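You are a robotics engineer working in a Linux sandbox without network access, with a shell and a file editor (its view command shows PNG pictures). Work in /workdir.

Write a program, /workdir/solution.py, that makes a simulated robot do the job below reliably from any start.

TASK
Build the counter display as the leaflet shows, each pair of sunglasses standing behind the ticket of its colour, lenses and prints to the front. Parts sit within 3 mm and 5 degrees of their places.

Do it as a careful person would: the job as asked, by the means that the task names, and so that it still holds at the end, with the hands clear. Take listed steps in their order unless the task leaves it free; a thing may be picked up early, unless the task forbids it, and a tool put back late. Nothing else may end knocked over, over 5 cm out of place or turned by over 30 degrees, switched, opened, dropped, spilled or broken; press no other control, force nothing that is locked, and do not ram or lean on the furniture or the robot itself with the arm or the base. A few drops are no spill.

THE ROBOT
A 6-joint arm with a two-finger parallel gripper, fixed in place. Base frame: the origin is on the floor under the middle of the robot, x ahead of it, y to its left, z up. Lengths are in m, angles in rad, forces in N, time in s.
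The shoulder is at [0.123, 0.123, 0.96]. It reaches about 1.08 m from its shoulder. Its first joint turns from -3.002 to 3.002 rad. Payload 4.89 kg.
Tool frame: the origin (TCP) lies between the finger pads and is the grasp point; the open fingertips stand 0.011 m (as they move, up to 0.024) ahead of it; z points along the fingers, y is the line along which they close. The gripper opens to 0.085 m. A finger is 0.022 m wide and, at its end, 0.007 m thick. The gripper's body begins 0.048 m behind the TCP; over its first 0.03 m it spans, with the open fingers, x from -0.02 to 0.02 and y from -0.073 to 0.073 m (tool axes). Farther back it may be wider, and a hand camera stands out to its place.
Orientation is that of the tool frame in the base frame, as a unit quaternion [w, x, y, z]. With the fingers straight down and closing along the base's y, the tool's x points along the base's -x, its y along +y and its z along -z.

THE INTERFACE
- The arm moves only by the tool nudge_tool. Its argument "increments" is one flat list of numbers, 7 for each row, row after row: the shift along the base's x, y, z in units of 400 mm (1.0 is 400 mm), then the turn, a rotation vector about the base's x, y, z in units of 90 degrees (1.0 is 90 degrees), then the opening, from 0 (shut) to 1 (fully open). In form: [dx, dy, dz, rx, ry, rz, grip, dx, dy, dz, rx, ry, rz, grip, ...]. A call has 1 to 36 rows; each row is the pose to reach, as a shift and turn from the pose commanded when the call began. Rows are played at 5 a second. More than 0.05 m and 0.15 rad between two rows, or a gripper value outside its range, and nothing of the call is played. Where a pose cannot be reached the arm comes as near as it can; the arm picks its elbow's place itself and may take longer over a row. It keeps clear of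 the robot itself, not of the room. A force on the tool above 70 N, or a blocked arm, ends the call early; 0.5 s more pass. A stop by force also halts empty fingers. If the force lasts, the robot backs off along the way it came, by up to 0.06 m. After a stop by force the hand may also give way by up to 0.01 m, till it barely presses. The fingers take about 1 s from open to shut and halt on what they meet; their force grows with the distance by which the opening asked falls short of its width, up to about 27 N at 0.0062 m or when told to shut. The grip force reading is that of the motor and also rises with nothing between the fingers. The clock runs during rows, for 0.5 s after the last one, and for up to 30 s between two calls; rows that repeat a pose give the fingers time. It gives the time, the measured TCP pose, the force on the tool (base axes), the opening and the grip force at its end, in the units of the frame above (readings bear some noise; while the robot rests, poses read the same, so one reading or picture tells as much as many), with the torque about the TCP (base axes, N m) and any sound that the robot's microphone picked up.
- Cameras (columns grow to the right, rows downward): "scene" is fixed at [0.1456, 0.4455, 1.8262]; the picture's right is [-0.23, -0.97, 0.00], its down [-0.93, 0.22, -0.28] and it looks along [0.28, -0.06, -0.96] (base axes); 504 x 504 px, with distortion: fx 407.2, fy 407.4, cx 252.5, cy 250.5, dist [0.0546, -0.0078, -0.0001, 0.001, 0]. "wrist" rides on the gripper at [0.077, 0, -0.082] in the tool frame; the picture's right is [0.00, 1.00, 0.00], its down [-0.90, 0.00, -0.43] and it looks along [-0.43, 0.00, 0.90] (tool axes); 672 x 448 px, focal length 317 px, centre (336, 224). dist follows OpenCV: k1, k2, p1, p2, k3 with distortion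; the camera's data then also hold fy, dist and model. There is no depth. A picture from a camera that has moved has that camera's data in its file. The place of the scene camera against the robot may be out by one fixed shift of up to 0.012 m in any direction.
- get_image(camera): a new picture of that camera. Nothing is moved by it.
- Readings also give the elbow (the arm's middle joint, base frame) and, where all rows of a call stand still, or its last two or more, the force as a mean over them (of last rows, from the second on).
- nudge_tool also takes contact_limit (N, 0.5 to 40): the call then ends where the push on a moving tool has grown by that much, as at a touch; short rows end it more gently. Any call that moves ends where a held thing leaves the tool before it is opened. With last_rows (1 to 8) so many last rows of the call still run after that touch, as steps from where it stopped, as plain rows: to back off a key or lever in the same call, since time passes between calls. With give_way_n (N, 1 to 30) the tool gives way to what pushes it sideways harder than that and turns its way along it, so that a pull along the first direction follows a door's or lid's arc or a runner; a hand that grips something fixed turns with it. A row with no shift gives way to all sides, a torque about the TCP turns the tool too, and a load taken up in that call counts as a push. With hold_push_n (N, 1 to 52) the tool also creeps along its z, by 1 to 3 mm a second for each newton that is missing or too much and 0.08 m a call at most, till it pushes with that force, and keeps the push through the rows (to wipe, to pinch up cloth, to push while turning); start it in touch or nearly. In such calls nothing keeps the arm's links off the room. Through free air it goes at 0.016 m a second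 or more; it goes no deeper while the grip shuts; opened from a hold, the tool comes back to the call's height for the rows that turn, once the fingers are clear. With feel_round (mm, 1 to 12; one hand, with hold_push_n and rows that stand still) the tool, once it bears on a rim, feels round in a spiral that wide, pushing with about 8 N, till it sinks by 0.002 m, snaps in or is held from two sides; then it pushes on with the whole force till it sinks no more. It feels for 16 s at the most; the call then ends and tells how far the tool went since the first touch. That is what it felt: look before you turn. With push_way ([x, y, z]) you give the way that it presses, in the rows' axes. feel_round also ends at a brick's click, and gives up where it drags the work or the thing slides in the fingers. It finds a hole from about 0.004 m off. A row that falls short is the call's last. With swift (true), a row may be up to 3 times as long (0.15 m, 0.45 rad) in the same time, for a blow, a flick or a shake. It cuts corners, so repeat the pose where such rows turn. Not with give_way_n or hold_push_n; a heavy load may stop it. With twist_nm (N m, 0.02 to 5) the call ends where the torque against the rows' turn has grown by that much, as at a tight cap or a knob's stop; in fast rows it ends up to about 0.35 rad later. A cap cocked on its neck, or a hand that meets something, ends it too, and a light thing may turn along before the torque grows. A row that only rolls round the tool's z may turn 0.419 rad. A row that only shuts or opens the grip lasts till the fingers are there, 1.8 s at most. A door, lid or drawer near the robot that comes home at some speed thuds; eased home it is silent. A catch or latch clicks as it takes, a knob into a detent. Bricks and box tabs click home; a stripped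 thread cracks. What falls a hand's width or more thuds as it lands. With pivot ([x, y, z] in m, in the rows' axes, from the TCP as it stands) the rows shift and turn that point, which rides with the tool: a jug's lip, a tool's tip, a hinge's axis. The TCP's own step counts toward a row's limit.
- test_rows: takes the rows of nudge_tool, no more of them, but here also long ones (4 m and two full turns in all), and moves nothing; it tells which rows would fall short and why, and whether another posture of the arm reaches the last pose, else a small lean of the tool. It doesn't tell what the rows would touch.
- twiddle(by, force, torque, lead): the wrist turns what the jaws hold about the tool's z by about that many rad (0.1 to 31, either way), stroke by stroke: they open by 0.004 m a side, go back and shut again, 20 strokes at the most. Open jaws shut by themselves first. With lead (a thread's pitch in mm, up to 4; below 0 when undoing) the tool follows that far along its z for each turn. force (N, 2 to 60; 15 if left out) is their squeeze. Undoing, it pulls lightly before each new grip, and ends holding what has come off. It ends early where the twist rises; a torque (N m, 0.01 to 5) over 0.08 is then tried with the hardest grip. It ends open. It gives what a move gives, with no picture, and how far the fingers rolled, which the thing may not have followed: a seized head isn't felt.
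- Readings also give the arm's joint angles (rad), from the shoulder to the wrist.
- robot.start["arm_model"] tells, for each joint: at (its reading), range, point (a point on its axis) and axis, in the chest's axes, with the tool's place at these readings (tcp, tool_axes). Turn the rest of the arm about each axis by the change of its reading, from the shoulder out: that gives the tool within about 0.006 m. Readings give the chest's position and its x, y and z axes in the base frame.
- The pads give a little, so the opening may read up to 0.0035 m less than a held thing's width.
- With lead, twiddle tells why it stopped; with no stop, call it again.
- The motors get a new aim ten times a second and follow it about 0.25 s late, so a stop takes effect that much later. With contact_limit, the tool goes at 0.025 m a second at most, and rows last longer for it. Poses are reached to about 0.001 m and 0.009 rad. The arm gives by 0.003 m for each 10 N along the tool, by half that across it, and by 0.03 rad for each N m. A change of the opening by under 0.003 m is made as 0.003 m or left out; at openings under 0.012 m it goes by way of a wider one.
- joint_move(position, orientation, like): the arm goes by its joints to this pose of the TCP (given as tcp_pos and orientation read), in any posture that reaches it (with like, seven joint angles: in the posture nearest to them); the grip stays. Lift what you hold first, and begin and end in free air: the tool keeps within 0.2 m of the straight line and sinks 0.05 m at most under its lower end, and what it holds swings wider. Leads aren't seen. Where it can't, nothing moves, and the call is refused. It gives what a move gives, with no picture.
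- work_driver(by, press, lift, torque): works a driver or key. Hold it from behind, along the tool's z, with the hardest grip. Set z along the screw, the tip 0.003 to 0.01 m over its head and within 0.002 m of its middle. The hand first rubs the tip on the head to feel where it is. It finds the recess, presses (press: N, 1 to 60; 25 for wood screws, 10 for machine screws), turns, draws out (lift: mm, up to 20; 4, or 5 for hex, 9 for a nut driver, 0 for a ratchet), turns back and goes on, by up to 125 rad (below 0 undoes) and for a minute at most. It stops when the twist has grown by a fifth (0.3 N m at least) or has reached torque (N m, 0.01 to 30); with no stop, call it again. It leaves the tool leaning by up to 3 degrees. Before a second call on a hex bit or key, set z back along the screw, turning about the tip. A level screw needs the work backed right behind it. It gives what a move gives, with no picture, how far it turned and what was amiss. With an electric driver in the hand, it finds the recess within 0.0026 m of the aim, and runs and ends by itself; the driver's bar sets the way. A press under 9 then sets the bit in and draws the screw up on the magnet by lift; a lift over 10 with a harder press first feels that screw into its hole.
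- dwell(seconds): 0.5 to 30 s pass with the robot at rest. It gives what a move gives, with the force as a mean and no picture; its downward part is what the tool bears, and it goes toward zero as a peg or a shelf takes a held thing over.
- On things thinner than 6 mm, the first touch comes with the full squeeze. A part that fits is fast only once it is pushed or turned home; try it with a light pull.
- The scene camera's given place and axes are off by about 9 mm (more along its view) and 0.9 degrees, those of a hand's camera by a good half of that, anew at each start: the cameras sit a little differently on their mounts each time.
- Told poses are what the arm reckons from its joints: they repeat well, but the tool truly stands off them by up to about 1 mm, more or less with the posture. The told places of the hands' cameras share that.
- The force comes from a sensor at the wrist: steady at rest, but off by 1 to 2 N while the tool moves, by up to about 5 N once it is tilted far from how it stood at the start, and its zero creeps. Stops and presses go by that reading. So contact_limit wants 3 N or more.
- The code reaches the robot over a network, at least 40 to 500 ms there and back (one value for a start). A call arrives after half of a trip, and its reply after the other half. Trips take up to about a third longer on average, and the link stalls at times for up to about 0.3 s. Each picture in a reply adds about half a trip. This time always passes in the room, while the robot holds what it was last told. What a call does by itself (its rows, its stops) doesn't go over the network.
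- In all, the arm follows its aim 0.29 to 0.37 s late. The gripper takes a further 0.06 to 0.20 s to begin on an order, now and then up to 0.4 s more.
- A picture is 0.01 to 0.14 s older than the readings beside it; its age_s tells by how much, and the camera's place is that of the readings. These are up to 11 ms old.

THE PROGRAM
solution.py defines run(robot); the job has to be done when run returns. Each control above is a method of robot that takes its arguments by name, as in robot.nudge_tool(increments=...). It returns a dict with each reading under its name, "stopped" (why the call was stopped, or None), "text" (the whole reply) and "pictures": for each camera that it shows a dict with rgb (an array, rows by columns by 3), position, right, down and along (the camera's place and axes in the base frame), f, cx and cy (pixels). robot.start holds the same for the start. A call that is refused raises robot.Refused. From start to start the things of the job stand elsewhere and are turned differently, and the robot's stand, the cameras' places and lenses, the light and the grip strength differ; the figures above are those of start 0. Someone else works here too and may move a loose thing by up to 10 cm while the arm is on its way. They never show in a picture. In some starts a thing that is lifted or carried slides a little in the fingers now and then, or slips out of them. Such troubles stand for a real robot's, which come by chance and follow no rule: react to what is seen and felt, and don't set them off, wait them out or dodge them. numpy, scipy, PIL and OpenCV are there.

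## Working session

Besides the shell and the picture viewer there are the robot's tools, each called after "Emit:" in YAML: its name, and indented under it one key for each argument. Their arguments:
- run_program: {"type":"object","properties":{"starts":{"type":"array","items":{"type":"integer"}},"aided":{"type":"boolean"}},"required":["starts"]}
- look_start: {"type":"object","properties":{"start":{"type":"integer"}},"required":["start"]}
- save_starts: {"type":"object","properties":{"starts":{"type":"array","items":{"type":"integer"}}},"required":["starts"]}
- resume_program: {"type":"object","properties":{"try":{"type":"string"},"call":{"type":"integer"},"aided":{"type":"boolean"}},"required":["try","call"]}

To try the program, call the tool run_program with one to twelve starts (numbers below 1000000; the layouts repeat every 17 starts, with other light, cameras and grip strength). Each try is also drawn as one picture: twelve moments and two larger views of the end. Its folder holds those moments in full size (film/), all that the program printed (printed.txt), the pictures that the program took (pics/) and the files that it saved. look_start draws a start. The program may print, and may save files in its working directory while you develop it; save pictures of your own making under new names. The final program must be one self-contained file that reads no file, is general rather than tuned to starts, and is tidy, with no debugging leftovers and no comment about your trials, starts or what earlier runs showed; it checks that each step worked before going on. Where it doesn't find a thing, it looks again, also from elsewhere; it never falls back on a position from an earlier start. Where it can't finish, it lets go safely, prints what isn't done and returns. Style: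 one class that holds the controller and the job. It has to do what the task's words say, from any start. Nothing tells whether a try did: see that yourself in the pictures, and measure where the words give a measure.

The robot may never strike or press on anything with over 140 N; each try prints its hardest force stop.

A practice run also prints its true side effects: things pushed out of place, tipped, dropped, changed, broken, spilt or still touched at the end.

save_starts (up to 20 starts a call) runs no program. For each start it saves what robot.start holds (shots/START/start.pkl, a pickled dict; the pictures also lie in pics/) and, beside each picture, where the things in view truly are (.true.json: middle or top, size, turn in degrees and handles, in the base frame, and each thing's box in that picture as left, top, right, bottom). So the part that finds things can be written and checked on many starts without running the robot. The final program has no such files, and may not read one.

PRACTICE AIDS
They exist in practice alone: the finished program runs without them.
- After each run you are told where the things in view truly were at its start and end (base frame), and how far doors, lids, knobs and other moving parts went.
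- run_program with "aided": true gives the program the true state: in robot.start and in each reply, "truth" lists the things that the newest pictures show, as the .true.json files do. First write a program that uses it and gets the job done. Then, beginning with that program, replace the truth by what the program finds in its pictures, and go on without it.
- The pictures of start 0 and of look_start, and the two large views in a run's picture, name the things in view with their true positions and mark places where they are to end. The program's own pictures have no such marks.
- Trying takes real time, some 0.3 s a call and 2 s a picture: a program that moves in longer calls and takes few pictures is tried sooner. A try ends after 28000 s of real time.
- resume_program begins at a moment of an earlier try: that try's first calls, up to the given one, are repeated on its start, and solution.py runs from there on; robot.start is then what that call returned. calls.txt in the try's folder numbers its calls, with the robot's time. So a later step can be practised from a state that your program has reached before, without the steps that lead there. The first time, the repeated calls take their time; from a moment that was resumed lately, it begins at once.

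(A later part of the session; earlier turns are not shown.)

```bash
cd /workdir; sed -n 400,800p part3.py
```

```text
            return [(abs(x) / 4 + abs(tilt) / 16, pose(x) @ side @ pose(yaw=flip * DEG) @ turn("y", tilt * DEG) @ DOWN
                     @ pose(z=7 - fingertip(width)), width)
                    for side, width, places, tilts in sides for x, tilt, flip in itertools.product(places, tilts, (0, 180))]
        found, half = [], np.r_[form.size[:2], form.boxes[0, 1, 2]] / 2
        pad = np.array([(x, 0, -z) for x in np.arange(-10.75, 11, 0.5) for z in np.arange(0.25, 20, 0.5)])
        for (i, j, k), si, sj, flip, tilt, deep, short in itertools.product(
                itertools.permutations(range(3)), (1, -1), (1, -1), (1, -1), (0, 34 * DEG, 42 * DEG), (4, 9, 18, 40),
                (0.1, 1.5) if form is TICKET else (1.5, 5)):
            if form.size[k] == 2 * half[k] < 60:
                u, v, y = np.eye(3)[[i, j, k]] * np.c_[[si, sj, flip]]
                z, G = -u * np.cos(tilt) - v * np.sin(tilt), np.eye(4)
                tip = (half * (0, 0, 1) + u * max(half[i] - deep, short + 11 * np.sin(tilt) - half[i])
                       + v * max(half[j] - deep, short + 11 * np.cos(tilt) - half[j]))
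                G[:3] = np.c_[np.cross(y, z), y, z, tip - z * fingertip(2 * half[k])]
                area = (abs(pad @ G[:3, :3].T + tip - half * (0, 0, 1)) < half).all(1).sum() / 4
                if area > 7 and gaps(*solids(G, hand_boxes(2 * half[k])[6:]), *solids(np.eye(4), form.boxes)).min() > 0.5:
                    found.append((short / 2 + abs(np.log2(deep / 18)) + 25 / area, G, 2 * half[k]))
        return found

    def approach_cost(self, T, gap, part, supports, lift, least=1.5):
        """What it costs to come down onto the tool pose T and rise from it; infinite with less than the least room."""
        ends = np.array([T, raised(T, lift)])
        if not self.reaches(ends).all():
            return np.inf
        way = self.within_reach([raised(T, dz) for dz in (0, 8, 20, 35, 50, 70, 90, 120)])
        room = self.clearance(way, gap, [t for t in self.things if t is not part and t not in supports]).min()
        if supports:
            room = min(room, gaps(*solids(T, hand_boxes(gap)), *obstacles(supports)).min() + 4)
        spare = self.posture(ends).spare.min()
        tips = apply(T, [(x, y, fingertip(gap)) for x in (-11, 11) for y in (-gap / 2, gap / 2)])
        if room < least or tips[:, 2].min() < self.table - 0.5:
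            return np.inf
        return 40 / max(room, 1.5) + 3 * max(1.5 - room, 0) + 0.1 * max(25 - spare, 0)

    def plan_grasp(self, part, seat, jaws=None, least=1.5):
        """The best grasp for taking a part from where it is to its seat, or None."""
        best = None
        goals = [self.base.T @ seat.at @ pose(yaw=2 * np.pi * k / part.form.turns) for k in range(part.form.turns)]
        lift = 30 + (part.sunk if part.on else 0)
        for cost, G, width in self.grasps(part.form):
            if best and cost + 1.4 > best.cost:
                break
            if not self.reaches(part.T @ G) or jaws is not None and G[:3, 1] @ jaws < 0.5:
                continue
            cost += 4 * sum(np.allclose(G, other) for other in part.failed)
            supports = [self.base] + [s.part for s in seat.on if s.form is CRADLE and s.part]
            placing, k = min((self.approach_cost(goal @ G, width + 7, part, supports, seat.depth + 8), k)
                             for k, goal in enumerate(goals))
            if best and cost + placing > best.cost or np.isinf(placing):
                continue
            for slack, toll in ((22, 0), (14, 1), (8, 3)):
                taking = self.approach_cost(part.T @ G, width + slack, part, [part.on] if part.on else [], lift, least)
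                total = cost + placing + taking + toll
                if np.isfinite(total) and (best is None or total < best.cost):
                    best = Record(cost=total, G=G, width=width, opening=width + slack, lift=lift,
                                  turn=pose(yaw=2 * np.pi * k / part.form.turns))
        return best

    def fit_close(self, part, views):
        """Corrects a part's pose by a picture from just above it. A ticket is taken as upright in its rack's slot."""
        form, others = part.form, self.around(part)
        if part.on and part.on.form is TICKET_RACK:
            sigma, others = (1.5, 1.5, 0, 0, 0, 0.01), self.around(part.on)
            seen = self.fit(TICKET_RACK, self.on_table(part.on.T), views, sigma, others)
            seen = self.fit_ends(TICKET_RACK, seen, views, sigma, others)
            self.shift(part.on, seen.T)
            found = self.convincing(TICKET_RACK, seen) and self.fit_seated(part, views).cover > 0.2
            seen.T = seen.T @ part.slot
        else:
            about = middle(form, part.T)
            length = 2 * extent(form, inv(about) @ part.T)[1, 0]
            step = min(2 / length, 0.1)
            sigma = (1.2, 1.2, 0.3, 0.004, 0.004, 0.02) if part.on else (2, 2, 0.3, 0, 0, 4 / length)
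            starts = [part.T]
            if form is not MIRROR:
                spans, steps = (3, 3, 0, 0, 0, 2 * step), (0.6, 0.6, 1, 1, 1, step)
                starts.append(self.search(form, part.T, views, spans, steps, others, about)[0])
            seen = max((self.weigh(part, self.fit(form, T, views, sigma, others, about), views) for T in starts),
                       key=lambda fit: fit.worth)
            if not part.on:
                seen = self.fit_ends(form, seen, views, sigma, others)
            found = self.convincing(form, seen) and (seen.good > 0.6 or part.on or not stands(part.T))
        DBG("pregrasp", seen.good, seen.count, (inv(part.T) @ seen.T)[:3, 3], np.degrees(rotvec(inv(part.T) @ seen.T)))
        if not found:
            part.astray |= form is GLASSES
            raise Setback(f"the {form.name} is no longer where it was")
        part.T = seen.T

    def close_on(self, part, grasp):
        """Comes down round a part and shuts the fingers on it; round a flat one they first feel for the table."""
        form = part.form
        DBG("grasp", grasp.cost, grasp.G[:3, 3], np.degrees(np.arccos(-grasp.G[2, 2])), grasp.opening)
        above = self.headroom(part, part.T @ grasp.G, grasp.opening) + 22
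        self.travel(retreat(part.T @ grasp.G, above), grasp.opening)
        self.fit_close(part, [self.picture()])
        T = part.T @ grasp.G
        self.move(self.within_reach(retreat(T, above - 14)), 8.0)
        if self.move(T, 4.0, contact_limit=8) or apart(self.tool, T) < 2:
            if np.ptp(extent(form, part.T)[:, 2]) < 6:
                self.set_opening(grasp.width + 5)
                self.move(raised(T, -3), 0.4, contact_limit=3)
            self.set_opening(0)
            DBG("gripped", self.gap, grasp.width, self.force, (inv(T) @ self.tool)[:3, 3])
            if max(grasp.width - 5, 0.6 * grasp.width - 1) < self.gap < grasp.width + 3:
                self.take_hold(part, grasp)
                return
            self.set_opening(grasp.opening)
        part.failed.append(grasp.G)
        self.move(self.within_reach(retreat(T, above)), 8.0)
        raise Setback(f"the fingers did not get hold of the {form.name}")

    def take_hold(self, part, grasp):
        """Notes how a part sits in the fingers that have just shut on it; they square it up between them."""
        miss = inv(self.tool) @ part.T @ grasp.G
        self.grip = twist(np.r_[miss[:3, 3], rotvec(miss)] * (1, 0, 1, 0, 1, 0)) @ inv(grasp.G)
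        self.held, part.width = part, grasp.width
        view, others = self.picture(), self.around(part)
        if part.form is TICKET:
            part.T = self.search(TICKET, part.T, [view, self.in_colour(view, part.colour)], (2.1, 0.6, 0, 0, 0, 0),
                                 (0.3, 0.3, 1, 1, 1, 1), others, self.pads(), [(2, 0, 0, 0, 0, 0)])[0]
        seen = self.fit(part.form, part.T, [view], (0.6, 0.5, 0.05, 0.003, 0.002, 0.003), others, self.pads())
        DBG("anchor", seen.good, seen.count, (inv(self.tool @ self.grip) @ seen.T)[:3, 3], np.degrees(seen.x[4]))
        if self.convincing(part.form, seen):
            self.note_grip(seen.T)
        part.anchor = self.grip

    def note_grip(self, T):
        """Notes that the held part is seen at T.

        Tickets all lie midway between the pads, and the median of their sightings tells where the camera sees that plane.
        """
        self.grip = inv(self.tool) @ T
        if self.held.form is TICKET and self.held.width < 5:
            self.midway.append(apply(self.grip, (0, 0, 3))[1])
            self.grip = pose(y=np.median(self.midway) - self.midway[-1]) @ self.grip

    def pick(self, part, grasp):
        """Takes a part and lifts it clear."""
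        self.close_on(part, grasp)
        self.move(shifted(self.tool, (part.T[:3, 2] if part.on else np.eye(3)[2]) * grasp.lift), 6.0)
        slide = self.fit_held(self.picture())
        if slide > 3 and not part.on and self.headroom(part, self.tool, part.width) < 7:
            raise Setback(f"the {part.form.name} has slid to the fingertips")
        if slide > 3 or part.form is MIRROR:
            self.move(self.highest(self.tool, 20), 6.0)
        self.leave_edge()

    def leave_edge(self):
        """Carries the held part in from the table's edge, as far and as low as there is room for it."""
        edge, things = self.bench.edge, [t for t in self.things if t is not self.held]
        inside = (inv(edge) @ middle(self.held.form, self.tool @ self.grip))[1, 3]
        steps = [np.array((x, y, z)) for y in np.arange(125 - inside, 20, -15) for x in (0, -y / 2, y / 2) for z in (0, 15, 30, 45)]
        for step in sorted(steps, key=lambda step: abs(step[0]) / 3 - step[1] + step[2]):
            start = raised(self.tool, step[2])
            way = np.array([shifted(start, s * edge[:3, :2] @ step[:2]) for s in np.linspace(0, 1, 12)])
            if self.reaches(way, 5).all() and self.clearance(way, self.gap, things, self.held).min() > 7:
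                DBG("NOTE inward", inside, step)
                self.play(self.paced(self.tool, way[:1], 8.0) + self.paced(start, way[1:], 20.0) + [way[-1]])
                return
        if steps: DBG("NOTE no inward", inside)

    def pads(self):
        """The frame between the pads that hold a part, with its z plumb down."""
        T = self.tool @ pose(z=fingertip(self.held.width) - 9)
        return T @ turn("y", np.arctan2(-T[2, 0], -T[2, 2]))

    @staticmethod
    def headroom(part, T, opening):
        """How far the tool has to rise from T for its fingertips to pass the part's top."""
        return apply(part.T, part.form.P)[:, 2].max() - apply(T, [(x, 0, fingertip(opening)) for x in (-11, 11)])[:, 2].min()

    def fit_held(self, view, jolted=False):
        """Measures how the part sits in the fingers; tells how far it has gone.

        By its own weight it can only slide down and swing toward hanging straight; a jolt can move it any way.
        Sunglasses form a wedge between the pads, and slide along their length instead.
        """
        part, form = self.held, self.held.form
        before, anchor, pads = self.tool @ self.grip, self.tool @ part.anchor, self.pads()
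        step = 1 / np.linalg.norm(apply(inv(pads) @ anchor, form.P)[:, ::2], axis=1).max()
        weight = apply(inv(pads) @ anchor, form.boxes[0].mean(0))
        hanging = np.clip(-np.arctan2(weight[0], max(weight[2], 8)), -0.7, 0.7)
        jolted = jolted and form is not TICKET
        free = jolted or abs(hanging) > 0.1
        plain = self.in_colour(view, part.colour)
        wedged = form is GLASSES and stands(anchor)
        way, across = (np.eye(6)[0] * np.sign(pads[:3, 0] @ anchor[:3, 0]), np.eye(6)[2]) if wedged else np.eye(6)[[2, 0]]
        swing = np.eye(6)[4]
        probes = [3 * way, 3 * step * swing]

        def settle(T, loose):
            sigma = np.add((0.1, 0.5, 0.1, 0.003, 0.001, 0.003), 0.2 * across)
            if form is not MIRROR:
                sigma += 0.6 * abs(way) + 0.002 * swing + loose * (0.4 * across + 0.012 * swing)
            seen = self.fit(form, T, [view], sigma, (), pads, False)
            change = inv(pads) @ seen.T @ inv(anchor) @ pads
            seen.change = np.r_[change[:3, 3], rotvec(change)]
            seen.worth = self.support(form, seen.T, [plain], (), pads, probes) - abs(seen.change) @ (0.02 * across + 0.17 * swing)
            return seen

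        seen = settle(anchor, False)
        if jolted:
            shaken = settle(anchor, True)
            if shaken.good > seen.good + 0.03:
                seen, part.anchor = shaken, inv(self.tool) @ shaken.T
        if form is not MIRROR:
            slides = np.arange(3 - 6 * jolted, 4 if wedged else np.clip(self.headroom(part, self.tool, part.width), 4, 24), 6)
            swings = np.copysign(free, hanging) * np.arange(0.06 - 0.3 * jolted, free * abs(hanging) + 0.1 + 0.15 * jolted, 0.15)
            starts = [pads @ twist(slide * way + by * swing) @ inv(pads) @ anchor for slide in slides for by in swings]
            spans, steps = 3 * abs(way) + free * (across + 0.075 * swing), (1, 1, 1, 1, 1.2 * step, 1)
            moved = max((settle(self.search(form, T, [plain], spans, steps, (), pads, probes)[0], free) for T in starts),
                        key=lambda t: t.worth)
            lead = 0.025 if form is GLASSES or moved.good > seen.good + 0.15 else 0.08
            slid = moved.worth > seen.worth + lead and self.convincing(form, moved)
            DBG("held", form.name, "J" * jolted, *[(t.worth, t.good, t.change[:3], np.degrees(t.change[4])) for t in (seen, moved)[:1 + (moved.worth > seen.worth + 0.03)]], "SLID" * int(slid))
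            if slid:
                seen, part.anchor = moved, inv(self.tool) @ moved.T
        DBG.fit(self, form, seen, [view], ())
        if self.convincing(form, seen):
            self.note_grip(seen.T)
        part.T = self.tool @ self.grip
        return np.linalg.norm(apply(part.T, form.P) - apply(before, form.P), axis=1).max()

    def fit_placed(self, part, views):
        """Fits a part that sits on the display, near its known pose or, if that fits clearly better, farther off."""
        form, others = part.form, self.around(part)
        flat = form in (CRADLE, HEADER, GLASSES)
        sigma = (0.7, 0.7, 0.3, 0.008, 0.002 if flat else 0.008, 0.015)
        probes = [(2, 0, 0, 0, 0, 0), (0, 2, 0, 0, 0, 0)]

        def within(x, y, yaw, step):
            T = self.search(form, part.T, views, (x, y, 0, 0, 0, yaw), (step, step, 1, 1, 1, 0.01), others, None, probes)[0]
            return self.weigh(part, self.fit(form, T, views, sigma, others), views)

        near = within(1.5 * (form is not MIRROR), 1.5, 0.03 * flat, 0.5)
        far = within(6, 6, 0.03, 1) if flat else within(0, 10, 0.13, 1) if form is MIRROR else near
        return far if far.worth > near.worth + 0.05 and far.good > near.good else near

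    def fit_base(self, views):
        """Corrects the base's pose by what the views show of it and of the parts on it; tells whether it is there."""
        def support(fit):
            return sum(self.support(t.form, fit.T @ inv(self.base.T) @ t.T, views, self.around(t))
                       for t in self.things if self.base in (t, t.on))

        T, others, sigma = self.on_table(self.base.T), self.around(self.base), (1.5, 1.5, 0.5, 0, 0, 0.004)
        seen = self.fit(BASE, T, views, sigma, others)
        if seen.good < 0.65 and seen.count >= 150:
            T = self.search(BASE, T, views, (6, 6, 0, 0, 0, 0.02), (1.5, 1.5, 1, 1, 1, 0.01), others)[0]
            far = self.fit(BASE, T, views, sigma, others)
            seen = far if far.good > seen.good + 0.1 and support(far) > support(seen) else seen
        DBG("base", seen.good, seen.count, (inv(self.base.T) @ seen.T)[:3, 3], np.degrees(seen.x[5]))
        if seen.good > 0.55 and seen.count >= 80:
            self.shift(self.base, seen.T)
        return self.convincing(BASE, seen)

    def measure_seat(self, seat, view):
        """The pose that a part takes in its seat, from what the picture shows of the base and of the parts beneath."""
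        found = self.fit_base([view])
        goal = self.base.T @ seat.at
        offsets = []
        for below in (s for s in seat.on if s.form is not MIRROR):
            part = below.part
            seen = self.fit_placed(part, [view])
            DBG("carrier", part.form.name, seen.good, seen.count, (inv(self.base.T @ below.at) @ seen.T)[:3, 3], np.degrees(rotvec(inv(self.base.T @ below.at) @ seen.T)))
            if self.convincing(part.form, seen):
                part.T, found = seen.T, True
            elif found and seen.count > 150 and seen.good < 0.2:
                part.astray, below.part, below.trouble = True, None, f"the {part.form.name} is not in its seat"
                raise Setback(below.trouble)
            if part.form is CRADLE:
                share = 1 if seat.form is TICKET else 0.5
                measured = inv(goal) @ part.T @ inv(below.at) @ seat.at
                goal = goal @ pose(*share * measured[:3, 3], share * yaw_of(measured))
            else:
                top = (0, 0, part.form.size[2])
                offsets.append(apply(part.T, top) - apply(self.base.T @ below.at, top))
        if offsets:
            goal = shifted(goal, np.mean(offsets, axis=0) * (1, 1, 0))
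        return goal if found else None

    def present_ticket(self, mouth):
        """Brings the hand to the pose that holds a ticket in its slot's mouth, as closely as the joints allow."""
        for allowed in (0.6, 0.7, 0.9, 1.3):
            if not self.align(raised(mouth, 3.7), contact_limit=4):
                break
            self.play([mouth] * 3, contact_limit=3)
            DBG("insert", (0, 0), self.tool[2, 3] - mouth[2, 3] + 6.3, self.force, (inv(mouth) @ self.tool)[:3, 3])
            if abs((inv(mouth) @ self.tool)[:2, 3]).max() < allowed:
                return True
        return False

    def insert(self, seat, goal, offsets):
        """Lowers the held part into its seat, trying beside the aim where it lands on the rim; tells whether it went in.

        A push would tip a cradle: sunglasses are only set down, and a ticket is left at its slot's mouth to sink in.
        """
        form, depth, home = seat.form, seat.depth, goal @ inv(self.grip)
        if form is TICKET:
            return self.present_ticket(raised(home, depth - 0.7))
        floor, limit, done = {GLASSES: (2, 3, 3.3), MIRROR: (-6, 3, 30)}.get(form, (-6, 8, 0.35 * depth + 0.5))
        for offset in [(0, 0)] if form is GLASSES else offsets:
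            aim = shifted(home, goal[:3, :2] @ offset)
            if not self.align(raised(aim, depth + 3), contact_limit=4):
                return False
            heights = np.r_[np.arange(depth + 2, max(depth - 12, 8), -1.0), np.arange(depth - 12, 8, -4),
                            np.arange(floor, min(8, depth + 2), 1.0)[::-1], floor]
            self.play([raised(aim, h) for h in heights], contact_limit=limit)
            for _ in range(2):
                left = self.tool[2, 3] - home[2, 3]
                if form is GLASSES or not 2 < left < depth - (8 if form is MIRROR else 1):
                    break
                DBG("push on", left, (inv(goal) @ self.tool @ self.grip)[:2, 3])
                self.move(raised(self.tool, floor - left), 3.0 if form is MIRROR else 1.0, contact_limit=limit + 3)
            DBG("insert", offset, self.tool[2, 3] - home[2, 3], self.force, (inv(goal) @ self.tool @ self.grip)[:3, 3])
            if self.tool[2, 3] - home[2, 3] < done:
                return True
            self.move(raised(self.tool, max(depth + 4 - self.tool[2, 3] + home[2, 3], 3)), 4.0)
            if self.fit_held(self.picture(), True) > 1.5:
                break
        return False

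    def hover(self, goal, height, extra=0.0):
        """The tool's pose that holds the part so high over a goal, and up to so much higher as the arm reaches."""
        return self.within_reach(self.highest(raised(goal @ inv(self.grip), height), extra))

    def lower_onto(self, goal, depth=0.0):
        """Carries the held part over a resting pose and lowers it until it touches."""
        self.travel(self.hover(goal, depth + 8, 25))
        self.fit_held(self.picture())
        self.move(raised(goal @ inv(self.grip), -6), 2.0, contact_limit=4)
        DBG("rested", self.force, (inv(goal) @ self.tool @ self.grip)[:3, 3])

    def let_go(self, part, T):
        """Opens the fingers round a part that rests at T, and lifts them clear."""
        part.T, self.held = T, None
        if part.form is TICKET:
            self.set_opening(part.width + 3.5)
        self.set_opening(max(part.width + 7, 13))
        if abs(self.tool[2, 1]) > 0.3:
            self.move(retreat(self.tool, 45), 4.0)
        self.move(self.within_reach(raised(self.tool, self.headroom(part, self.tool, self.opening) + 18)), 8.0)

    def square_up(self, grasp, anew, rest=None):
        """Stands the held mirror on the base, to feel whether it has slid in the fingers.

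        If it has, or if a new hold is due, they take one while they stay loosely round it.
        """
        def early():
            return (self.tool @ self.grip)[2, 3] - rest[2, 3] > 2.5

        part, rest = self.held, self.base.T @ REST @ grasp.turn if rest is None else rest
        if not self.reaches(raised(rest @ grasp.G, 45)):
            return
        for _ in range(3):
            self.lower_onto(rest)
            if early():
                self.move(raised(rest @ inv(self.grip), -6), 2.0, contact_limit=4)
            DBG("NOTE square", (self.tool @ self.grip)[2, 3] - rest[2, 3], anew)
            if not (anew or early()):
                break
            self.held, anew = None, False
            self.set_opening(part.width + 7)
            self.move(rest @ grasp.G, 4.0, contact_limit=8)
            self.set_opening(0)
            part.T = rest
            self.take_hold(part, grasp)
        self.move(raised(self.tool, 45), 6.0)

    def find_mirror_end(self):
        """Notes if the mirror is held well off its middle, by what its near end shows against two backgrounds."""
        views, probes = [self.picture()], [(2, 0, 0, 0, 0, 0)]
        self.move(self.highest(self.tool, 40), 6.0)
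        views.append(self.picture())
        views[0].tool, T = views[1].tool, self.held.T
        seen, worth = self.search(MIRROR, T, views, (14, 0, 0, 0, 0, 0), (0.4, 1, 1, 1, 1, 1), probes=probes)
        DBG("NOTE end", (inv(T) @ seen)[0, 3], worth - self.support(MIRROR, T, views, probes=probes))
        if apart(seen, T) > 2.6 and worth > self.support(MIRROR, T, views, probes=probes) + 0.1:
            self.grip = self.held.anchor = inv(self.tool) @ seen

    def place(self, seat, grasp):
        """Carries the held part to its seat, puts it in and lets go.

        The mirror, whose sliding does not show, passes over the uprights as high as it can.
        """
        part = self.held
        for offsets in MIRROR_AIMS if part.form is MIRROR else AIMS:
            beside = self.base.T @ pose(0, -seat.aside) @ seat.at @ grasp.turn
            self.travel(self.hover(beside, seat.depth + 8, 20))
            self.fit_held(self.picture())
            jolted = not self.move(self.hover(beside, seat.depth + 8), 5.0, contact_limit=4)
            view = self.picture()
            if self.fit_held(view, jolted) > 3 or jolted:
                self.move(self.hover(beside, seat.depth + 8), 5.0, contact_limit=4)
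                view = self.picture()
            goal = self.measure_seat(seat, view)
            if goal is None:
                self.sight(self.base)
                continue
            goal = goal @ grasp.turn
            way = [self.hover(T, seat.depth + 8, 25) for T in (beside, goal) if part.form is MIRROR]
            way.append(self.hover(goal, seat.depth + 8))
```

```bash
cd /workdir; sed -n 800,1195p part3.py
```

```text
            way.append(self.hover(goal, seat.depth + 8))
            if all(self.move(T, 5.0, contact_limit=4) for T in way) and self.insert(seat, goal, offsets):
                break
            self.move(self.within_reach(raised(self.tool, 12)), 4.0)
            self.fit_held(self.picture(), True)
            if part.form is MIRROR:
                self.square_up(grasp, True)
                self.find_mirror_end()
        else:
            part.failed.append(grasp.G)
            raise Setback(f"the {seat.form.name} did not go into its seat")
        part.on, part.slot, part.sunk, part.astray = self.base, seat.at, seat.depth, False
        self.let_go(part, goal @ inv(grasp.turn))

    def proper(self, seat):
        """The pose that a seat has on its cradle, or else on the base."""
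        for below in seat.on:
            if below.form is CRADLE and below.part:
                return below.part.T @ inv(below.at) @ seat.at
        return self.base.T @ seat.at

    def in_place(self, seat, part):
        """Whether a part lies within the tolerance of its seat; sunglasses, which have play, are first held to a closer one."""
        ideal = self.proper(seat)
        miss = middle(seat.form, part.T)[:3, 3] - middle(seat.form, ideal)[:3, 3]
        limit = 2.0 if seat.form is GLASSES and len(part.failed) < 2 else 3.2
        return np.linalg.norm(miss[:2]) < limit and abs(miss[2]) < 3 and angle(ideal, part.T) < 5 * DEG

    def sits_right(self, seat, part, views):
        """Measures a part in its seat; tells whether it is in place, or at least not seen to be out of it."""
        seen = free = self.fit_placed(part, views)
        if seen.count < (200 if part.form is MIRROR else 100):
            return True
        if part.colour or seen.good < {MIRROR: 0, CRADLE: 0.75}.get(part.form, 0.55):
            free = max((self.fit_free(part, raised(seen.T, h), views) for h in (0, min(seat.depth, 10) / 2)),
                       key=lambda fit: fit.worth)
        show = lambda s, ideal=self.proper(seat): (s.good, s.worth, (inv(middle(part.form, ideal)) @ middle(part.form, s.T))[:3, 3], np.degrees(rotvec(inv(ideal) @ s.T)))
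        DBG("placed", part.form.name, seen.count, show(seen), show(free))
        if free.worth + 0.25 * free.good > seen.worth + 0.25 * seen.good + 0.06:
            seen = free
        part.astray = not self.convincing(part.form, seen)
        if not part.astray:
            part.T = seen.T
        return not part.astray and self.in_place(seat, part)

    def check(self, seat, part):
        """Looks at a part in its seat from two sides, and marks the seat as filled if it is in place."""
        views = [self.picture(), self.look(middle(part.form, part.T)[:3, 3], 170 + part.form.size[2] / 2, self.heading, 38 * DEG)]
        self.fit_base(views)
        for below in seat.on:
            if below.form is CRADLE:
                self.sits_right(below, below.part, views)
        if self.sits_right(seat, part, views):
            seat.part, part.astray = part, False
        return seat.part is part

    def put_away(self):
        """Sets the held part down where it came from, or failing that right below."""
        part = self.held
        if part.form is MIRROR:
            part.on, part.slot, part.sunk = part.home
        goal = part.on.T @ part.slot if part.on else part.origin
        try:
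            self.lower_onto(goal, part.sunk if part.on else 0)
            early = max((self.tool @ self.grip)[2, 3] - goal[2, 3], 0)
            part.astray = early > 5
            self.let_go(part, raised(goal, early * part.astray))
        except Setback:
            if self.held:
                self.set_down_here()

    def set_down_here(self):
        """Lowers the held part, well inside the table's edge, until it touches something, and lets go."""
        part, edge = self.held, self.bench.edge
        with contextlib.suppress(Setback):
            inside = (inv(edge) @ middle(part.form, self.tool @ self.grip))[1, 3]
            if inside < 70:
                self.move(shifted(self.tool, edge[:3, 1] * (70 - inside)), 8.0, contact_limit=8)
            self.move(raised(self.tool, self.table - 5 - extent(part.form, self.tool @ self.grip)[0, 2]), 4.0, contact_limit=4)
            self.let_go(part, self.tool @ self.grip)
        self.held, part.astray = None, True

    def plan_turn(self, part, R, holds, spots, steepest):
        """The best hold and goal for turning a part to the attitude R and setting it down at one of the spots, or None.

        Where the hand would have to lean more than one of the steepest angles, the part is left to tip the rest of the way.
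        """
        form, others, plans = part.form, obstacles([t for t in self.things if t is not part], self.fixtures[1:]), []
        options = [(hold, np.arccos(np.clip(-(R @ hold.G)[2, 2], -1, 1)), limit * DEG) for hold in holds for limit in steepest]
        options = [(hold.cost + 10 * max(lean - limit, 0), hold, max(lean - limit, 0)) for hold, lean, limit in options
                   if lean - limit < (65 * DEG if form is GLASSES else 0)]
        for cost, hold, short in sorted(options, key=lambda option: option[0])[:12]:
            axis = np.cross((R @ hold.G)[:3, 2], (0, 0, -1))
            U = twist(np.r_[0, 0, 0, axis * short / max(np.linalg.norm(axis), 1e-9)]) @ R
            foot = form.P[np.argmin(form.P @ U[2, :3])]
            rest = resting(form, R)
            leaning = pose(*(apply(rest, foot) - apply(U, foot))[:2], -extent(form, U)[0, 2]) @ U
            usable = spots[self.reaches(spots @ leaning @ hold.G, 20)]
            goals = usable @ leaning
            room = np.minimum(*(gaps(*solids(usable @ T, form.boxes), *others).min(-1) for T in (leaning, rest))) - 20 * short
            tolls = (apart(goals, part.T) / 100 + angle(goals, part.T) + np.maximum(self.radius(goals) - 720, 0) / 30
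                     + np.maximum(60 - room, 0) / 10)
            tried = ((cost + tolls[i] + self.approach_cost(goals[i] @ hold.G, hold.width + 7, part, [], 30), hold, goals[i])
                     for i in [i for i in np.argsort(tolls) if room[i] > 10][:200])
            plans += itertools.islice((plan for plan in tried if np.isfinite(plan[0])), 30)
        return min(plans, key=lambda plan: plan[0], default=None)

    def spots_for(self, form, R):
        """Level frames on the table at which a shape in the attitude R is safe from falling over the front or the left end."""
        grid = itertools.product(*(np.arange(a + 20, b, 30) for a, b in zip(self.bench.low, self.bench.high)))
        spots = np.array([self.bench.T @ pose(x, y, 0, k * np.pi / 4) for x, y in grid for k in range(8)])
        size = np.ptp(extent(form, R), axis=0)
        for edge in (self.bench.edge, self.bench.T @ pose(self.bench.low[0] - 40, yaw=-np.pi / 2)):
            inward = (inv(edge) @ spots)[:, 1]
            spots = spots[inward[:, 3] - abs(inward[:, :2]) @ size[:2] / 2 > 40 + 0.7 * size[2]]
        return spots

    def stand_up(self, part):
        """Sets a fallen part down upright, or else so that the next turn can do that, or else where there is more room.

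        Sunglasses can be stood up only when they lie on their lenses. A hold that pushes a neighbour aside is tried only once.
        """
        holds = [Record(G=G, width=width, opening=width + slack, lift=30,
                        cost=cost + toll + 4 * sum(np.allclose(G, other) for other in part.failed)
                        + self.approach_cost(part.T @ G, width + slack, part, [], 30, -6))
                 for cost, G, width in self.slant_grasps(part.form) if (part.T @ G)[2, 2] < -0.5 and abs((part.T @ G)[2, 1]) < 0.6
                 for slack, toll in ((18, 0), (9, 2))]
        if part.form is not GLASSES:
            aims = [(R, self.spots_for(part.form, R), (60,)) for R in (np.eye(4), ON_SIDE, inv(ON_SIDE))
                    if R[2, 2] > 0.5 or R[2, :3] @ part.T[2, :3] < 0.7]
        elif part.T[2, 1] > 0.7:
            aims = [(np.eye(4), np.array([self.bench.edge @ pose(x, 24, 0, np.pi) for x in range(-550, 551, 25)]), (91,))]
        else:
            aims = [(ON_FACE, self.spots_for(GLASSES, np.eye(4)), (35, 62))]
        tried = any(np.allclose(hold.G, other) for hold in holds for other in part.failed)
        usable = [hold for hold in holds if hold.cost < (26 if tried else np.inf)]
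        plan = next(filter(None, (self.plan_turn(part, R, usable, *where) for R, *where in aims)), None)
        if usable and not plan:
            wanted = min(holds, key=lambda hold: (aims[0][0] @ hold.G)[2, 2])
            spots = self.spots_for(part.form, part.T)
            hands = spots @ raised(resting(part.form, part.T), 10) @ wanted.G
            room = self.clearance(hands, wanted.opening, [t for t in self.things if t is not part])
            roomy = self.reaches(hands, 40) & (room > 12) & (apart(spots, self.on_table(middle(part.form, part.T))) > 50)
            plan = self.plan_turn(part, part.T, usable, spots[roomy], (60,))
        if plan is None:
            part.failed = []
            return self.rake(part)
        cost, hold, goal = plan
        DBG("NOTE stand up", cost, goal[2, :3], (inv(self.bench.T) @ goal)[:2, 3], hold.G[:3, 2:].T)
        part.origin, part.on = part.T, None
        self.pick(part, hold)
        self.lower_onto(goal)
        self.let_go(part, goal)
        part.astray, part.sunk, part.failed = True, 0, []

    def plan_draw(self, thing, wall, depth, opening, distance):
        """The tool's poses that hook the fingertips so deep behind a wall's top edge and draw it along its y, or None."""
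        for tilt, flip in itertools.product((10, 20, 30, 40, 50, 58, -5, -9, -13, -20), (1, -1)):
            hook = pose(0, -depth * max(np.tan(tilt * DEG), 0) - 4, -depth, flip * 90 * DEG)
            T = wall @ hook @ turn("y", flip * tilt * DEG) @ DOWN @ pose(11 * flip, 0, -fingertip(opening))
            way = np.array([raised(T, 35), raised(T, 15)] + [shifted(T, wall[:3, 1] * d) for d in np.linspace(0, distance + 4, 8)])
            others = [t for t in self.things if t is not thing]
            if self.reaches(way, 3).all() and self.clearance(way, opening, others).min() > 3:
                return Record(way=way, opening=opening, shift=wall[:3, 1] * distance)
        return None

    def draw(self, thing, plan, pace=4.0, force=25):
        """Draws a thing along with the fingertips."""
        DBG("draw", plan.shift, np.degrees(np.arccos(-plan.way[0, 2, 2])))
        self.travel(plan.way[0], plan.opening)
        seen = self.fit(thing.form, thing.T, [self.picture()], (2, 2, 0.3, 0, 0, 0.02), self.around(thing),
                        middle(thing.form, thing.T))
        if not self.convincing(thing.form, seen):
            raise Setback(f"the {thing.form.name} is no longer where it was")
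        way = seen.T @ inv(thing.T) @ plan.way
        self.move(way[2], 3.0, contact_limit=5)
        self.move(way[-1], pace, contact_limit=force)
        DBG("drawn", self.force, (inv(way[-1]) @ self.tool)[:3, 3])
        back = (way[2] - way[-1])[:3, 3]
        self.move(shifted(self.tool, 4 * back / np.linalg.norm(back[:2])), pace)
        self.move(self.within_reach(raised(self.tool, 45)), 8.0)
        self.shift(thing, shifted(seen.T, plan.shift))

    def tipped(self, seats):
        """Those of the seats whose cradles lean forward on their posts."""
        return [seat for seat in seats if seat.form is CRADLE and rotvec(inv(self.base.T) @ seat.part.T)[0] > 1.8 * DEG]

    def set_upright(self, seat):
        """Pushes a tipped cradle back by its front, with a finger on each side of its ticket; one that leans far also up."""
        cradle = seat.part
        more = 30 * np.clip(rotvec(inv(self.base.T) @ cradle.T)[0] - 3.3 * DEG, 0, 6 * DEG)
        plan = self.plan_draw(cradle, pose(*apply(cradle.T, (0, -25.5, 22)), yaw_of(self.base.T)), 6, 60.0, 3.5 + more)
        if plan is None:
            return
        plan.way[-1] = raised(plan.way[-1], 3 * more)
        with contextlib.suppress(Setback):
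            self.draw(cradle, plan, 1.0, 3)
            for other, part in itertools.product(self.seats, self.things):
                if seat in (other, *other.on) and part.slot is other.at and not part.astray:
                    part.T = self.base.T @ other.at

    def room_after(self, part, way):
        """The room that a part has once it is drawn that far over the table; none where it cannot get there."""
        swept = np.array([shifted(part.T, s * way) for s in np.linspace(0, 1, 20)])
        others = obstacles([t for t in self.things if t is not part], self.fixtures[2:])
        room = gaps(*solids(swept, part.form.boxes), *others).min(-1)
        end = (inv(self.bench.T) @ middle(part.form, swept[-1]))[:2, 3]
        free = room.min() > min(room[0] - 1, 5) and (end > self.bench.low + 25).all() and (end < self.bench.high).all()
        return room[-1] if free else -np.inf

    def rake(self, part):
        """Draws a fallen part to where it lies nearer and has more room."""
        def trouble(way):
            return (max(self.radius(shifted(frame, way)) - 820, 0) / 10 + max(50 - self.room_after(part, way), 0) / 5
                    + np.linalg.norm(way) / 100)

        frame = middle(part.form, part.T)
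        sides = [frame @ pose(yaw=k * np.pi / 2) for k in range(4)]
        for side, distance in sorted(itertools.product(sides, range(30, 151, 20)), key=lambda o: trouble(o[0][:3, 1] * o[1]))[:8]:
            low, high = extent(part.form, inv(side) @ part.T)
            plan = self.plan_draw(part, side @ pose(0, low[1], high[2]), min(high[2] - low[2] - 0.5, 0.75 * (high[2] - low[2]) + 1),
                                  np.clip(0.5 * (high[0] - low[0]) - 8, 2, 70), distance)
            if plan and np.isfinite(trouble(plan.shift)):
                part.astray = True
                return self.draw(part, plan)
        raise Setback(f"no way was found to stand the {part.form.name} up")

    def bring_base_within_reach(self):
        """Draws the base nearer, by less than 5 cm, where the arm cannot lift a part over its seat."""
        origin = self.base.T
        for _ in range(3):
            spare = min(self.posture(np.array([raised(self.base.T @ seat.at @ G, seat.depth + 8) for cost, G, _ in
                                               self.grasps(seat.form) if cost < 4])).spare.max() for seat in self.seats[:4])
            distance = min(14 - 1.1 * spare, 46 - apart(origin, self.base.T))
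            DBG("spare", spare)
            if spare > 8 or distance < 3:
                return
            facing = self.base.T[:2, 1] @ (self.arm.root[:2] - self.base.T[:2, 3]) > 0
            plan = self.plan_draw(self.base, self.base.T @ pose(yaw=0 if facing else np.pi) @ pose(0, -95, 22), 12, 60.0, distance)
            if plan:
                self.draw(self.base, plan)
                self.sight(self.base)

    def free_cradle(self, part, seat):
        """Draws a cradle by its recess to where it can be grasped, or else by its near end toward the robot."""
        start = part.T
        for distance, side in itertools.product(range(20, 201, 20), range(4)):
            wall = start @ pose(0, 6, 22, side * 90 * DEG) @ pose(0, 78 if side % 2 else 16.5)
            if np.isinf(self.room_after(part, wall[:3, 1] * (distance + 10))):
                continue
            plan = self.plan_draw(part, wall, 4.5, 6.0 if side % 2 else 60.0, distance + 8)
            part.T = shifted(start, wall[:3, 1] * distance)
            grasp = plan and self.plan_grasp(part, seat)
            part.T = start
            if grasp:
                self.draw(part, plan)
                return self.sight(part)
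        end = min((part.T @ pose(x, 6, 22) for x in (-63, 63)), key=self.radius)
        for distance, swing in itertools.product((100, 50), sorted(range(-48, 49, 4), key=abs)):
            wall = pose(*end[:3, 3], self.bearing(end) + (90 + swing) * DEG) @ pose(0, 8)
            plan = np.isfinite(self.room_after(part, wall[:3, 1] * distance)) and self.plan_draw(part, wall, 4.5, 6.0, distance)
            if plan:
                self.draw(part, plan)
                break
        raise Setback("the cradle lies where it cannot be grasped")

    def choose_part(self, seat):
        """The part for a seat, such that the parts left over suit the seats left over."""
        seated = [s.part for s in self.seats]
        parts = [t for t in self.things if t.form is seat.form and t.colour == seat.colour and t not in seated]
        seats = [seat] + [s for s in self.seats if s.form is seat.form and s.colour == seat.colour and not s.part and s is not seat]
        if not parts:
            raise Setback(f"the {seat.form.name} is lost")
        if len(parts) == 1 or seat.form is not CRADLE or any(t.astray or t.on for t in parts):
            return min(parts, key=lambda t: (not t.astray and t.on is not self.base, self.radius(t.T)))
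        costs = [[getattr(self.plan_grasp(part, s), "cost", 100 + 50 * (s is seat)) for part in parts] for s in seats]
        DBG("NOTE costs", np.array(costs))
        return parts[linear_sum_assignment(costs)[1][0]]

    def fill(self, seat):
        """Brings a part of the right kind to a seat."""
        part = self.choose_part(seat)
        DBG("=====", seat.form.name, seat.colour, seat.at[:3, 3])
        DBG.state(self)
        for below in self.tipped(seat.on):
            self.set_upright(below)
        if not part.astray and part.on is not self.base:
            self.sight(part)
        if part.astray:
            self.recover(part, seat)
        if part.on is self.base:
            if self.in_place(seat, part) and self.check(seat, part):
                return
            if part.astray:
                raise Setback(f"the {part.form.name} was not made out in its seat")
        if part.form.lettering and part.on is not self.base:
            self.read_front(part)
        if not stands(part.T):
            return self.stand_up(part)
        if part.on and part.on.form is TICKET_RACK:
            part.T = part.on.T @ part.slot
        grasp = self.plan_grasp(part, seat)
        if grasp is None and part.form is CRADLE:
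            self.free_cradle(part, seat)
            grasp = self.plan_grasp(part, seat)
        if grasp is None and part.form is not MIRROR:
            if part.on or part.form is not TICKET:
                grasp = self.plan_grasp(part, seat, least=-5)
            if grasp is None and not part.on:
                return self.stand_up(part)
        part.origin = part.T
        if grasp is None and part.form is MIRROR:
            first = self.plan_grasp(part, Record(at=REST, on=[], depth=0))
            if first:
                self.pick(part, first)
                part.T = rest = self.base.T @ REST @ first.turn
                grasp = self.plan_grasp(part, seat, first.G[:3, 1])
                if grasp:
                    self.square_up(grasp, True, rest)
        elif grasp:
            self.pick(part, grasp)
            if part.form is MIRROR:
                self.square_up(grasp, False)
        if grasp is None:
            raise Setback(f"no grasp was found for the {part.form.name}")
        self.place(seat, grasp)
        if not self.check(seat, part):
            DBG("NOTE askew")
            part.failed.append(grasp.G)
            raise Setback(f"the {part.form.name} does not sit right")

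    def inspect(self):
        """Looks the display over from three sides; tells whether it was in order.

        It empties the seats whose parts are out of place and carry nothing, and sets tipped cradles upright.
        """
        views = [self.look(apply(self.base.T, (0, -35, 80)), 300, self.heading + swing * DEG, pitch * DEG)
                 for swing, pitch in ((-40, 45), (0, 5), (40, 45))]
        self.fit_base(views)
        filled = [seat for seat in self.seats if seat.part]
        for seat in filled:
            seat.trouble = None if self.sits_right(seat, seat.part, views) else f"the {seat.form.name} does not sit right"
            if seat.trouble: DBG("NOTE final", seat.form.name, seat.colour, seat.at[:2, 3])
        wrong = [seat for seat in filled if seat.trouble and not any(seat in other.on for other in filled)]
        tipped = self.tipped(filled)
        for seat in tipped:
            self.set_upright(seat)
        for seat in wrong:
            seat.part = None
        return not wrong and not tipped

    def fill_seats(self, last_step):
        """Fills the empty seats up to that step in their order, each once its carriers are in place; tries anew after a setback."""
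        while True:
            waiting = [seat for seat in self.seats if seat.step <= last_step and not seat.part and seat.tries < 10
                       and all(below.part for below in seat.on)]
            if not waiting:
                return
            seat = waiting[0]
            seat.tries += 1
            try:
                self.fill(seat)
                seat.trouble = None if seat.part else f"the {seat.form.name} has fallen over"
            except Setback as setback:
                DBG("SETBACK", setback)
                print(f"Setback in step {seat.step}: {setback}.")
                seat.trouble = str(setback)
                if self.held:
                    self.put_away()

    def build(self):
        """Does the job, and prints what is left undone."""
        try:
            if not self.seats:
                self.take_stock()
                DBG.state(self)
            if not self.seats[0].part:
                self.bring_base_within_reach()
            for last_step in (7, 8):
                for _ in range(3):
                    self.fill_seats(last_step)
                    DBG.state(self)
                    if self.inspect():
                        break
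                self.fill_seats(last_step)
        except Setback as setback:
            print(f"Stopped: {setback}.")
            if self.held:
                self.set_down_here()
        for seat in self.seats:
            if seat.trouble:
                print(f"Not done: step {seat.step}, {seat.colour + ' ' if seat.colour else ''}{seat.form.name}: {seat.trouble}.")


def run(robot):
    DisplayBuilder(robot).build()
```

```bash
cd /workdir; ls runs | tail -12; cat viz.py; grep -n -E "SETBACK|=====|NOTE|lettering|insert|held|pregrasp" runs/085_start212/printed.txt | cut -c1-220 | sed -n 20,130p
```

```text
083_start205
084_start197
085_start206
085_start207
085_start208
085_start209
085_start210
085_start211
085_start212
085_start213
085_start214
085_start215
import sys,pickle,glob,numpy as np,cv2
import main,rec
from main import *
from dev import stack
np.set_printoptions(suppress=True,precision=2,linewidth=200)
FORMS={f.name:f for f in vars(main).values() if isinstance(f,Record) and hasattr(f,'P')}
class R: pass
def rundir(s): return s if '/' in str(s) else sorted(glob.glob('runs/*_start%s'%s))[-1]
def load(s,want=None):
    d=rundir(s);L=rec.read(d);r=R();r.start=L[0][2];c=DisplayBuilder(r);V={}
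    for n,(name,kw,res) in enumerate(L[1:],1):
        if name=='get_image':
            if want is None or n in want:
                cam=kw['camera'];V[n]=c.make_view(res['pictures'][cam],cam=='wrist');V[n].n=n
        elif 'tcp_pos' in res: c.take_reading(res)
    F=[];f=open(d+'/fits.pkl','rb')
    try:
        while True: F.append(pickle.load(f))
    except EOFError: pass
    c.eye=F[-1]['eye'];c.table=740.
    try: c.cast=pickle.load(open(d+'/state.pkl','rb'))['cast']
    except Exception: pass
    return c,V,F,L
def overlay(c,v,items,s=2,crop=None):
    im=cv2.resize(np.clip(v.rgb[...,::-1]*min(2,215/np.percentile(v.rgb,97)),0,255).astype(np.uint8),None,fx=s,fy=s,interpolation=cv2.INTER_CUBIC);U=[np.zeros((0,2))]
    for k,(m,T,others) in enumerate(items):
        uv=c.visible(v,m,T,others).uv
        U.append(uv)
        for p in uv: cv2.circle(im,tuple(np.clip(np.round(((p+.5)*s-.5)*16),-99999,99999).astype(int)),12,[(0,0,255),(0,255,0),(255,0,255),(255,255,0)][k%4],-1,cv2.LINE_AA,4)
    U=np.vstack(U)
    if crop is not None and len(U):
        a=(np.maximum(U.min(0)-crop,0)*s).astype(int);b=((U.max(0)+crop)*s).astype(int);im=im[a[1]:b[1],a[0]:b[0]]
    im=np.ascontiguousarray(im[::-1,::-1]);cv2.putText(im,str(v.n),(3,14),0,.5,(0,255,255));return im
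def items(F,n,only=None):
    return [(f.get('mouth') or FORMS[f['form']],f['T'],[Record(form=FORMS[a],T=T) for a,T in f['others']]) for f in F if f['n']==n and f['views'][-1]==n and (only is None or only in f['form'])]
if __name__=='__main__':
    # viz.py start scale percol n n n ...   (n:form crops to that form; n: draws nothing)
    s,per=float(sys.argv[2]),int(sys.argv[3]);specs=[a.split(':') for a in sys.argv[4:]]
    c,V,F,L=load(sys.argv[1],{int(a[0]) for a in specs})
    ims=[overlay(c,V[int(a[0])],items(F,int(a[0]),(a[1] or '-') if len(a)>1 else None),s,25 if len(a)>1 else None) for a in specs]
    stack([ims[i:i+per] for i in range(0,len(ims),per)],'v/a.png')
```

```bash
cd /workdir; head -5 runs/085_start212/printed.txt | cut -c1-200; wc runs/085_start212/printed.txt; ls runs/085_start212 | head -30; cat dbg.py | head -80
```

```text
Setback in step 3: the header is no longer where it was.
Setback in step 3: the header left the fingers.
Setback in step 3: the header did not go into its seat.
Setback in step 3: the header is no longer where it was.
Setback in step 3: the header is no longer where it was.
 18 204 998 runs/085_start212/printed.txt
calls.txt
dbg.txt
film
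film.png
fits.pkl
log.pkl
pics
printed.txt
solution.py
state.pkl
state1021.pkl
state1046.pkl
state155.pkl
state163.pkl
state178.pkl
state350.pkl
state362.pkl
state370.pkl
state378.pkl
state386.pkl
state39.pkl
state394.pkl
state402.pkl
state410.pkl
state433.pkl
state456.pkl
state471.pkl
state491.pkl
state511.pkl
state531.pkl
import numpy as np,pickle,time,io
def forms():
    import main
    return {f.name:f for f in vars(main).values() if isinstance(f,main.Record) and hasattr(f,'P')}
def dump(obj,path):
    F={id(f):n for n,f in forms().items()}
    p=pickle.Pickler(open(path,'wb'));p.persistent_id=lambda o:F.get(id(o));p.dump(obj)
def load(path):
    F=forms();u=pickle.Unpickler(open(path,'rb'));u.persistent_load=lambda n:F[n];return u.load()
class D:
    f=None;robot=None;fits=None;echo=False
    def start(s,robot): s.f=open('dbg.txt','w');s.robot=robot;s.fits=open('fits.pkl','wb');s.t=time.time()
    def fmt(s,x):
        if isinstance(x,np.ndarray): return '['+' '.join(s.fmt(v) for v in x)+']'
        if isinstance(x,(list,tuple)): return '('+' '.join(s.fmt(v) for v in x)+')'
        if isinstance(x,(float,np.floating)): return ('%.2f'%x if abs(x)<10 else '%.1f'%x)
        return str(x)
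    def __call__(s,*a):
        t='#%d '%(s.robot.n if s.robot else 0)+' '.join(s.fmt(x) for x in a)
        if s.f: s.f.write(t+'\n');s.f.flush()
        if s.echo: print(t)
    def move(s,c,goal,options):
        r=c.reading
        snd=[l[:90] for l in r['text'].split('\n') if 'reach' in l or 'sound' in l or 'heard' in l]
        if r['stopped'] or snd: s('  move',str(r['stopped'])[:60],c.tool[:3,3]-goal[:3,3],'gap',c.gap,'F',c.force,snd)
    def view(s,c,v): v.n=s.robot.n if s.robot else 0
    def state(s,c):
        if s.f:
            dump({k:v for k,v in vars(c).items() if k not in('robot','reading')},'state%d.pkl'%s.robot.n);pickle.dump(dict(cast=c.cast),open('state.pkl','wb'))
    def fit(s,c,form,res,views,others):
        if s.fits: pickle.dump(dict(n=s.robot.n,form=form.name,T=res.T,good=res.good,count=res.count,eye=c.eye,views=[v.n for v in views],others=[(o.form.name,o.T) for o in others]),s.fits);s.fits.flush()
DBG=D()
```

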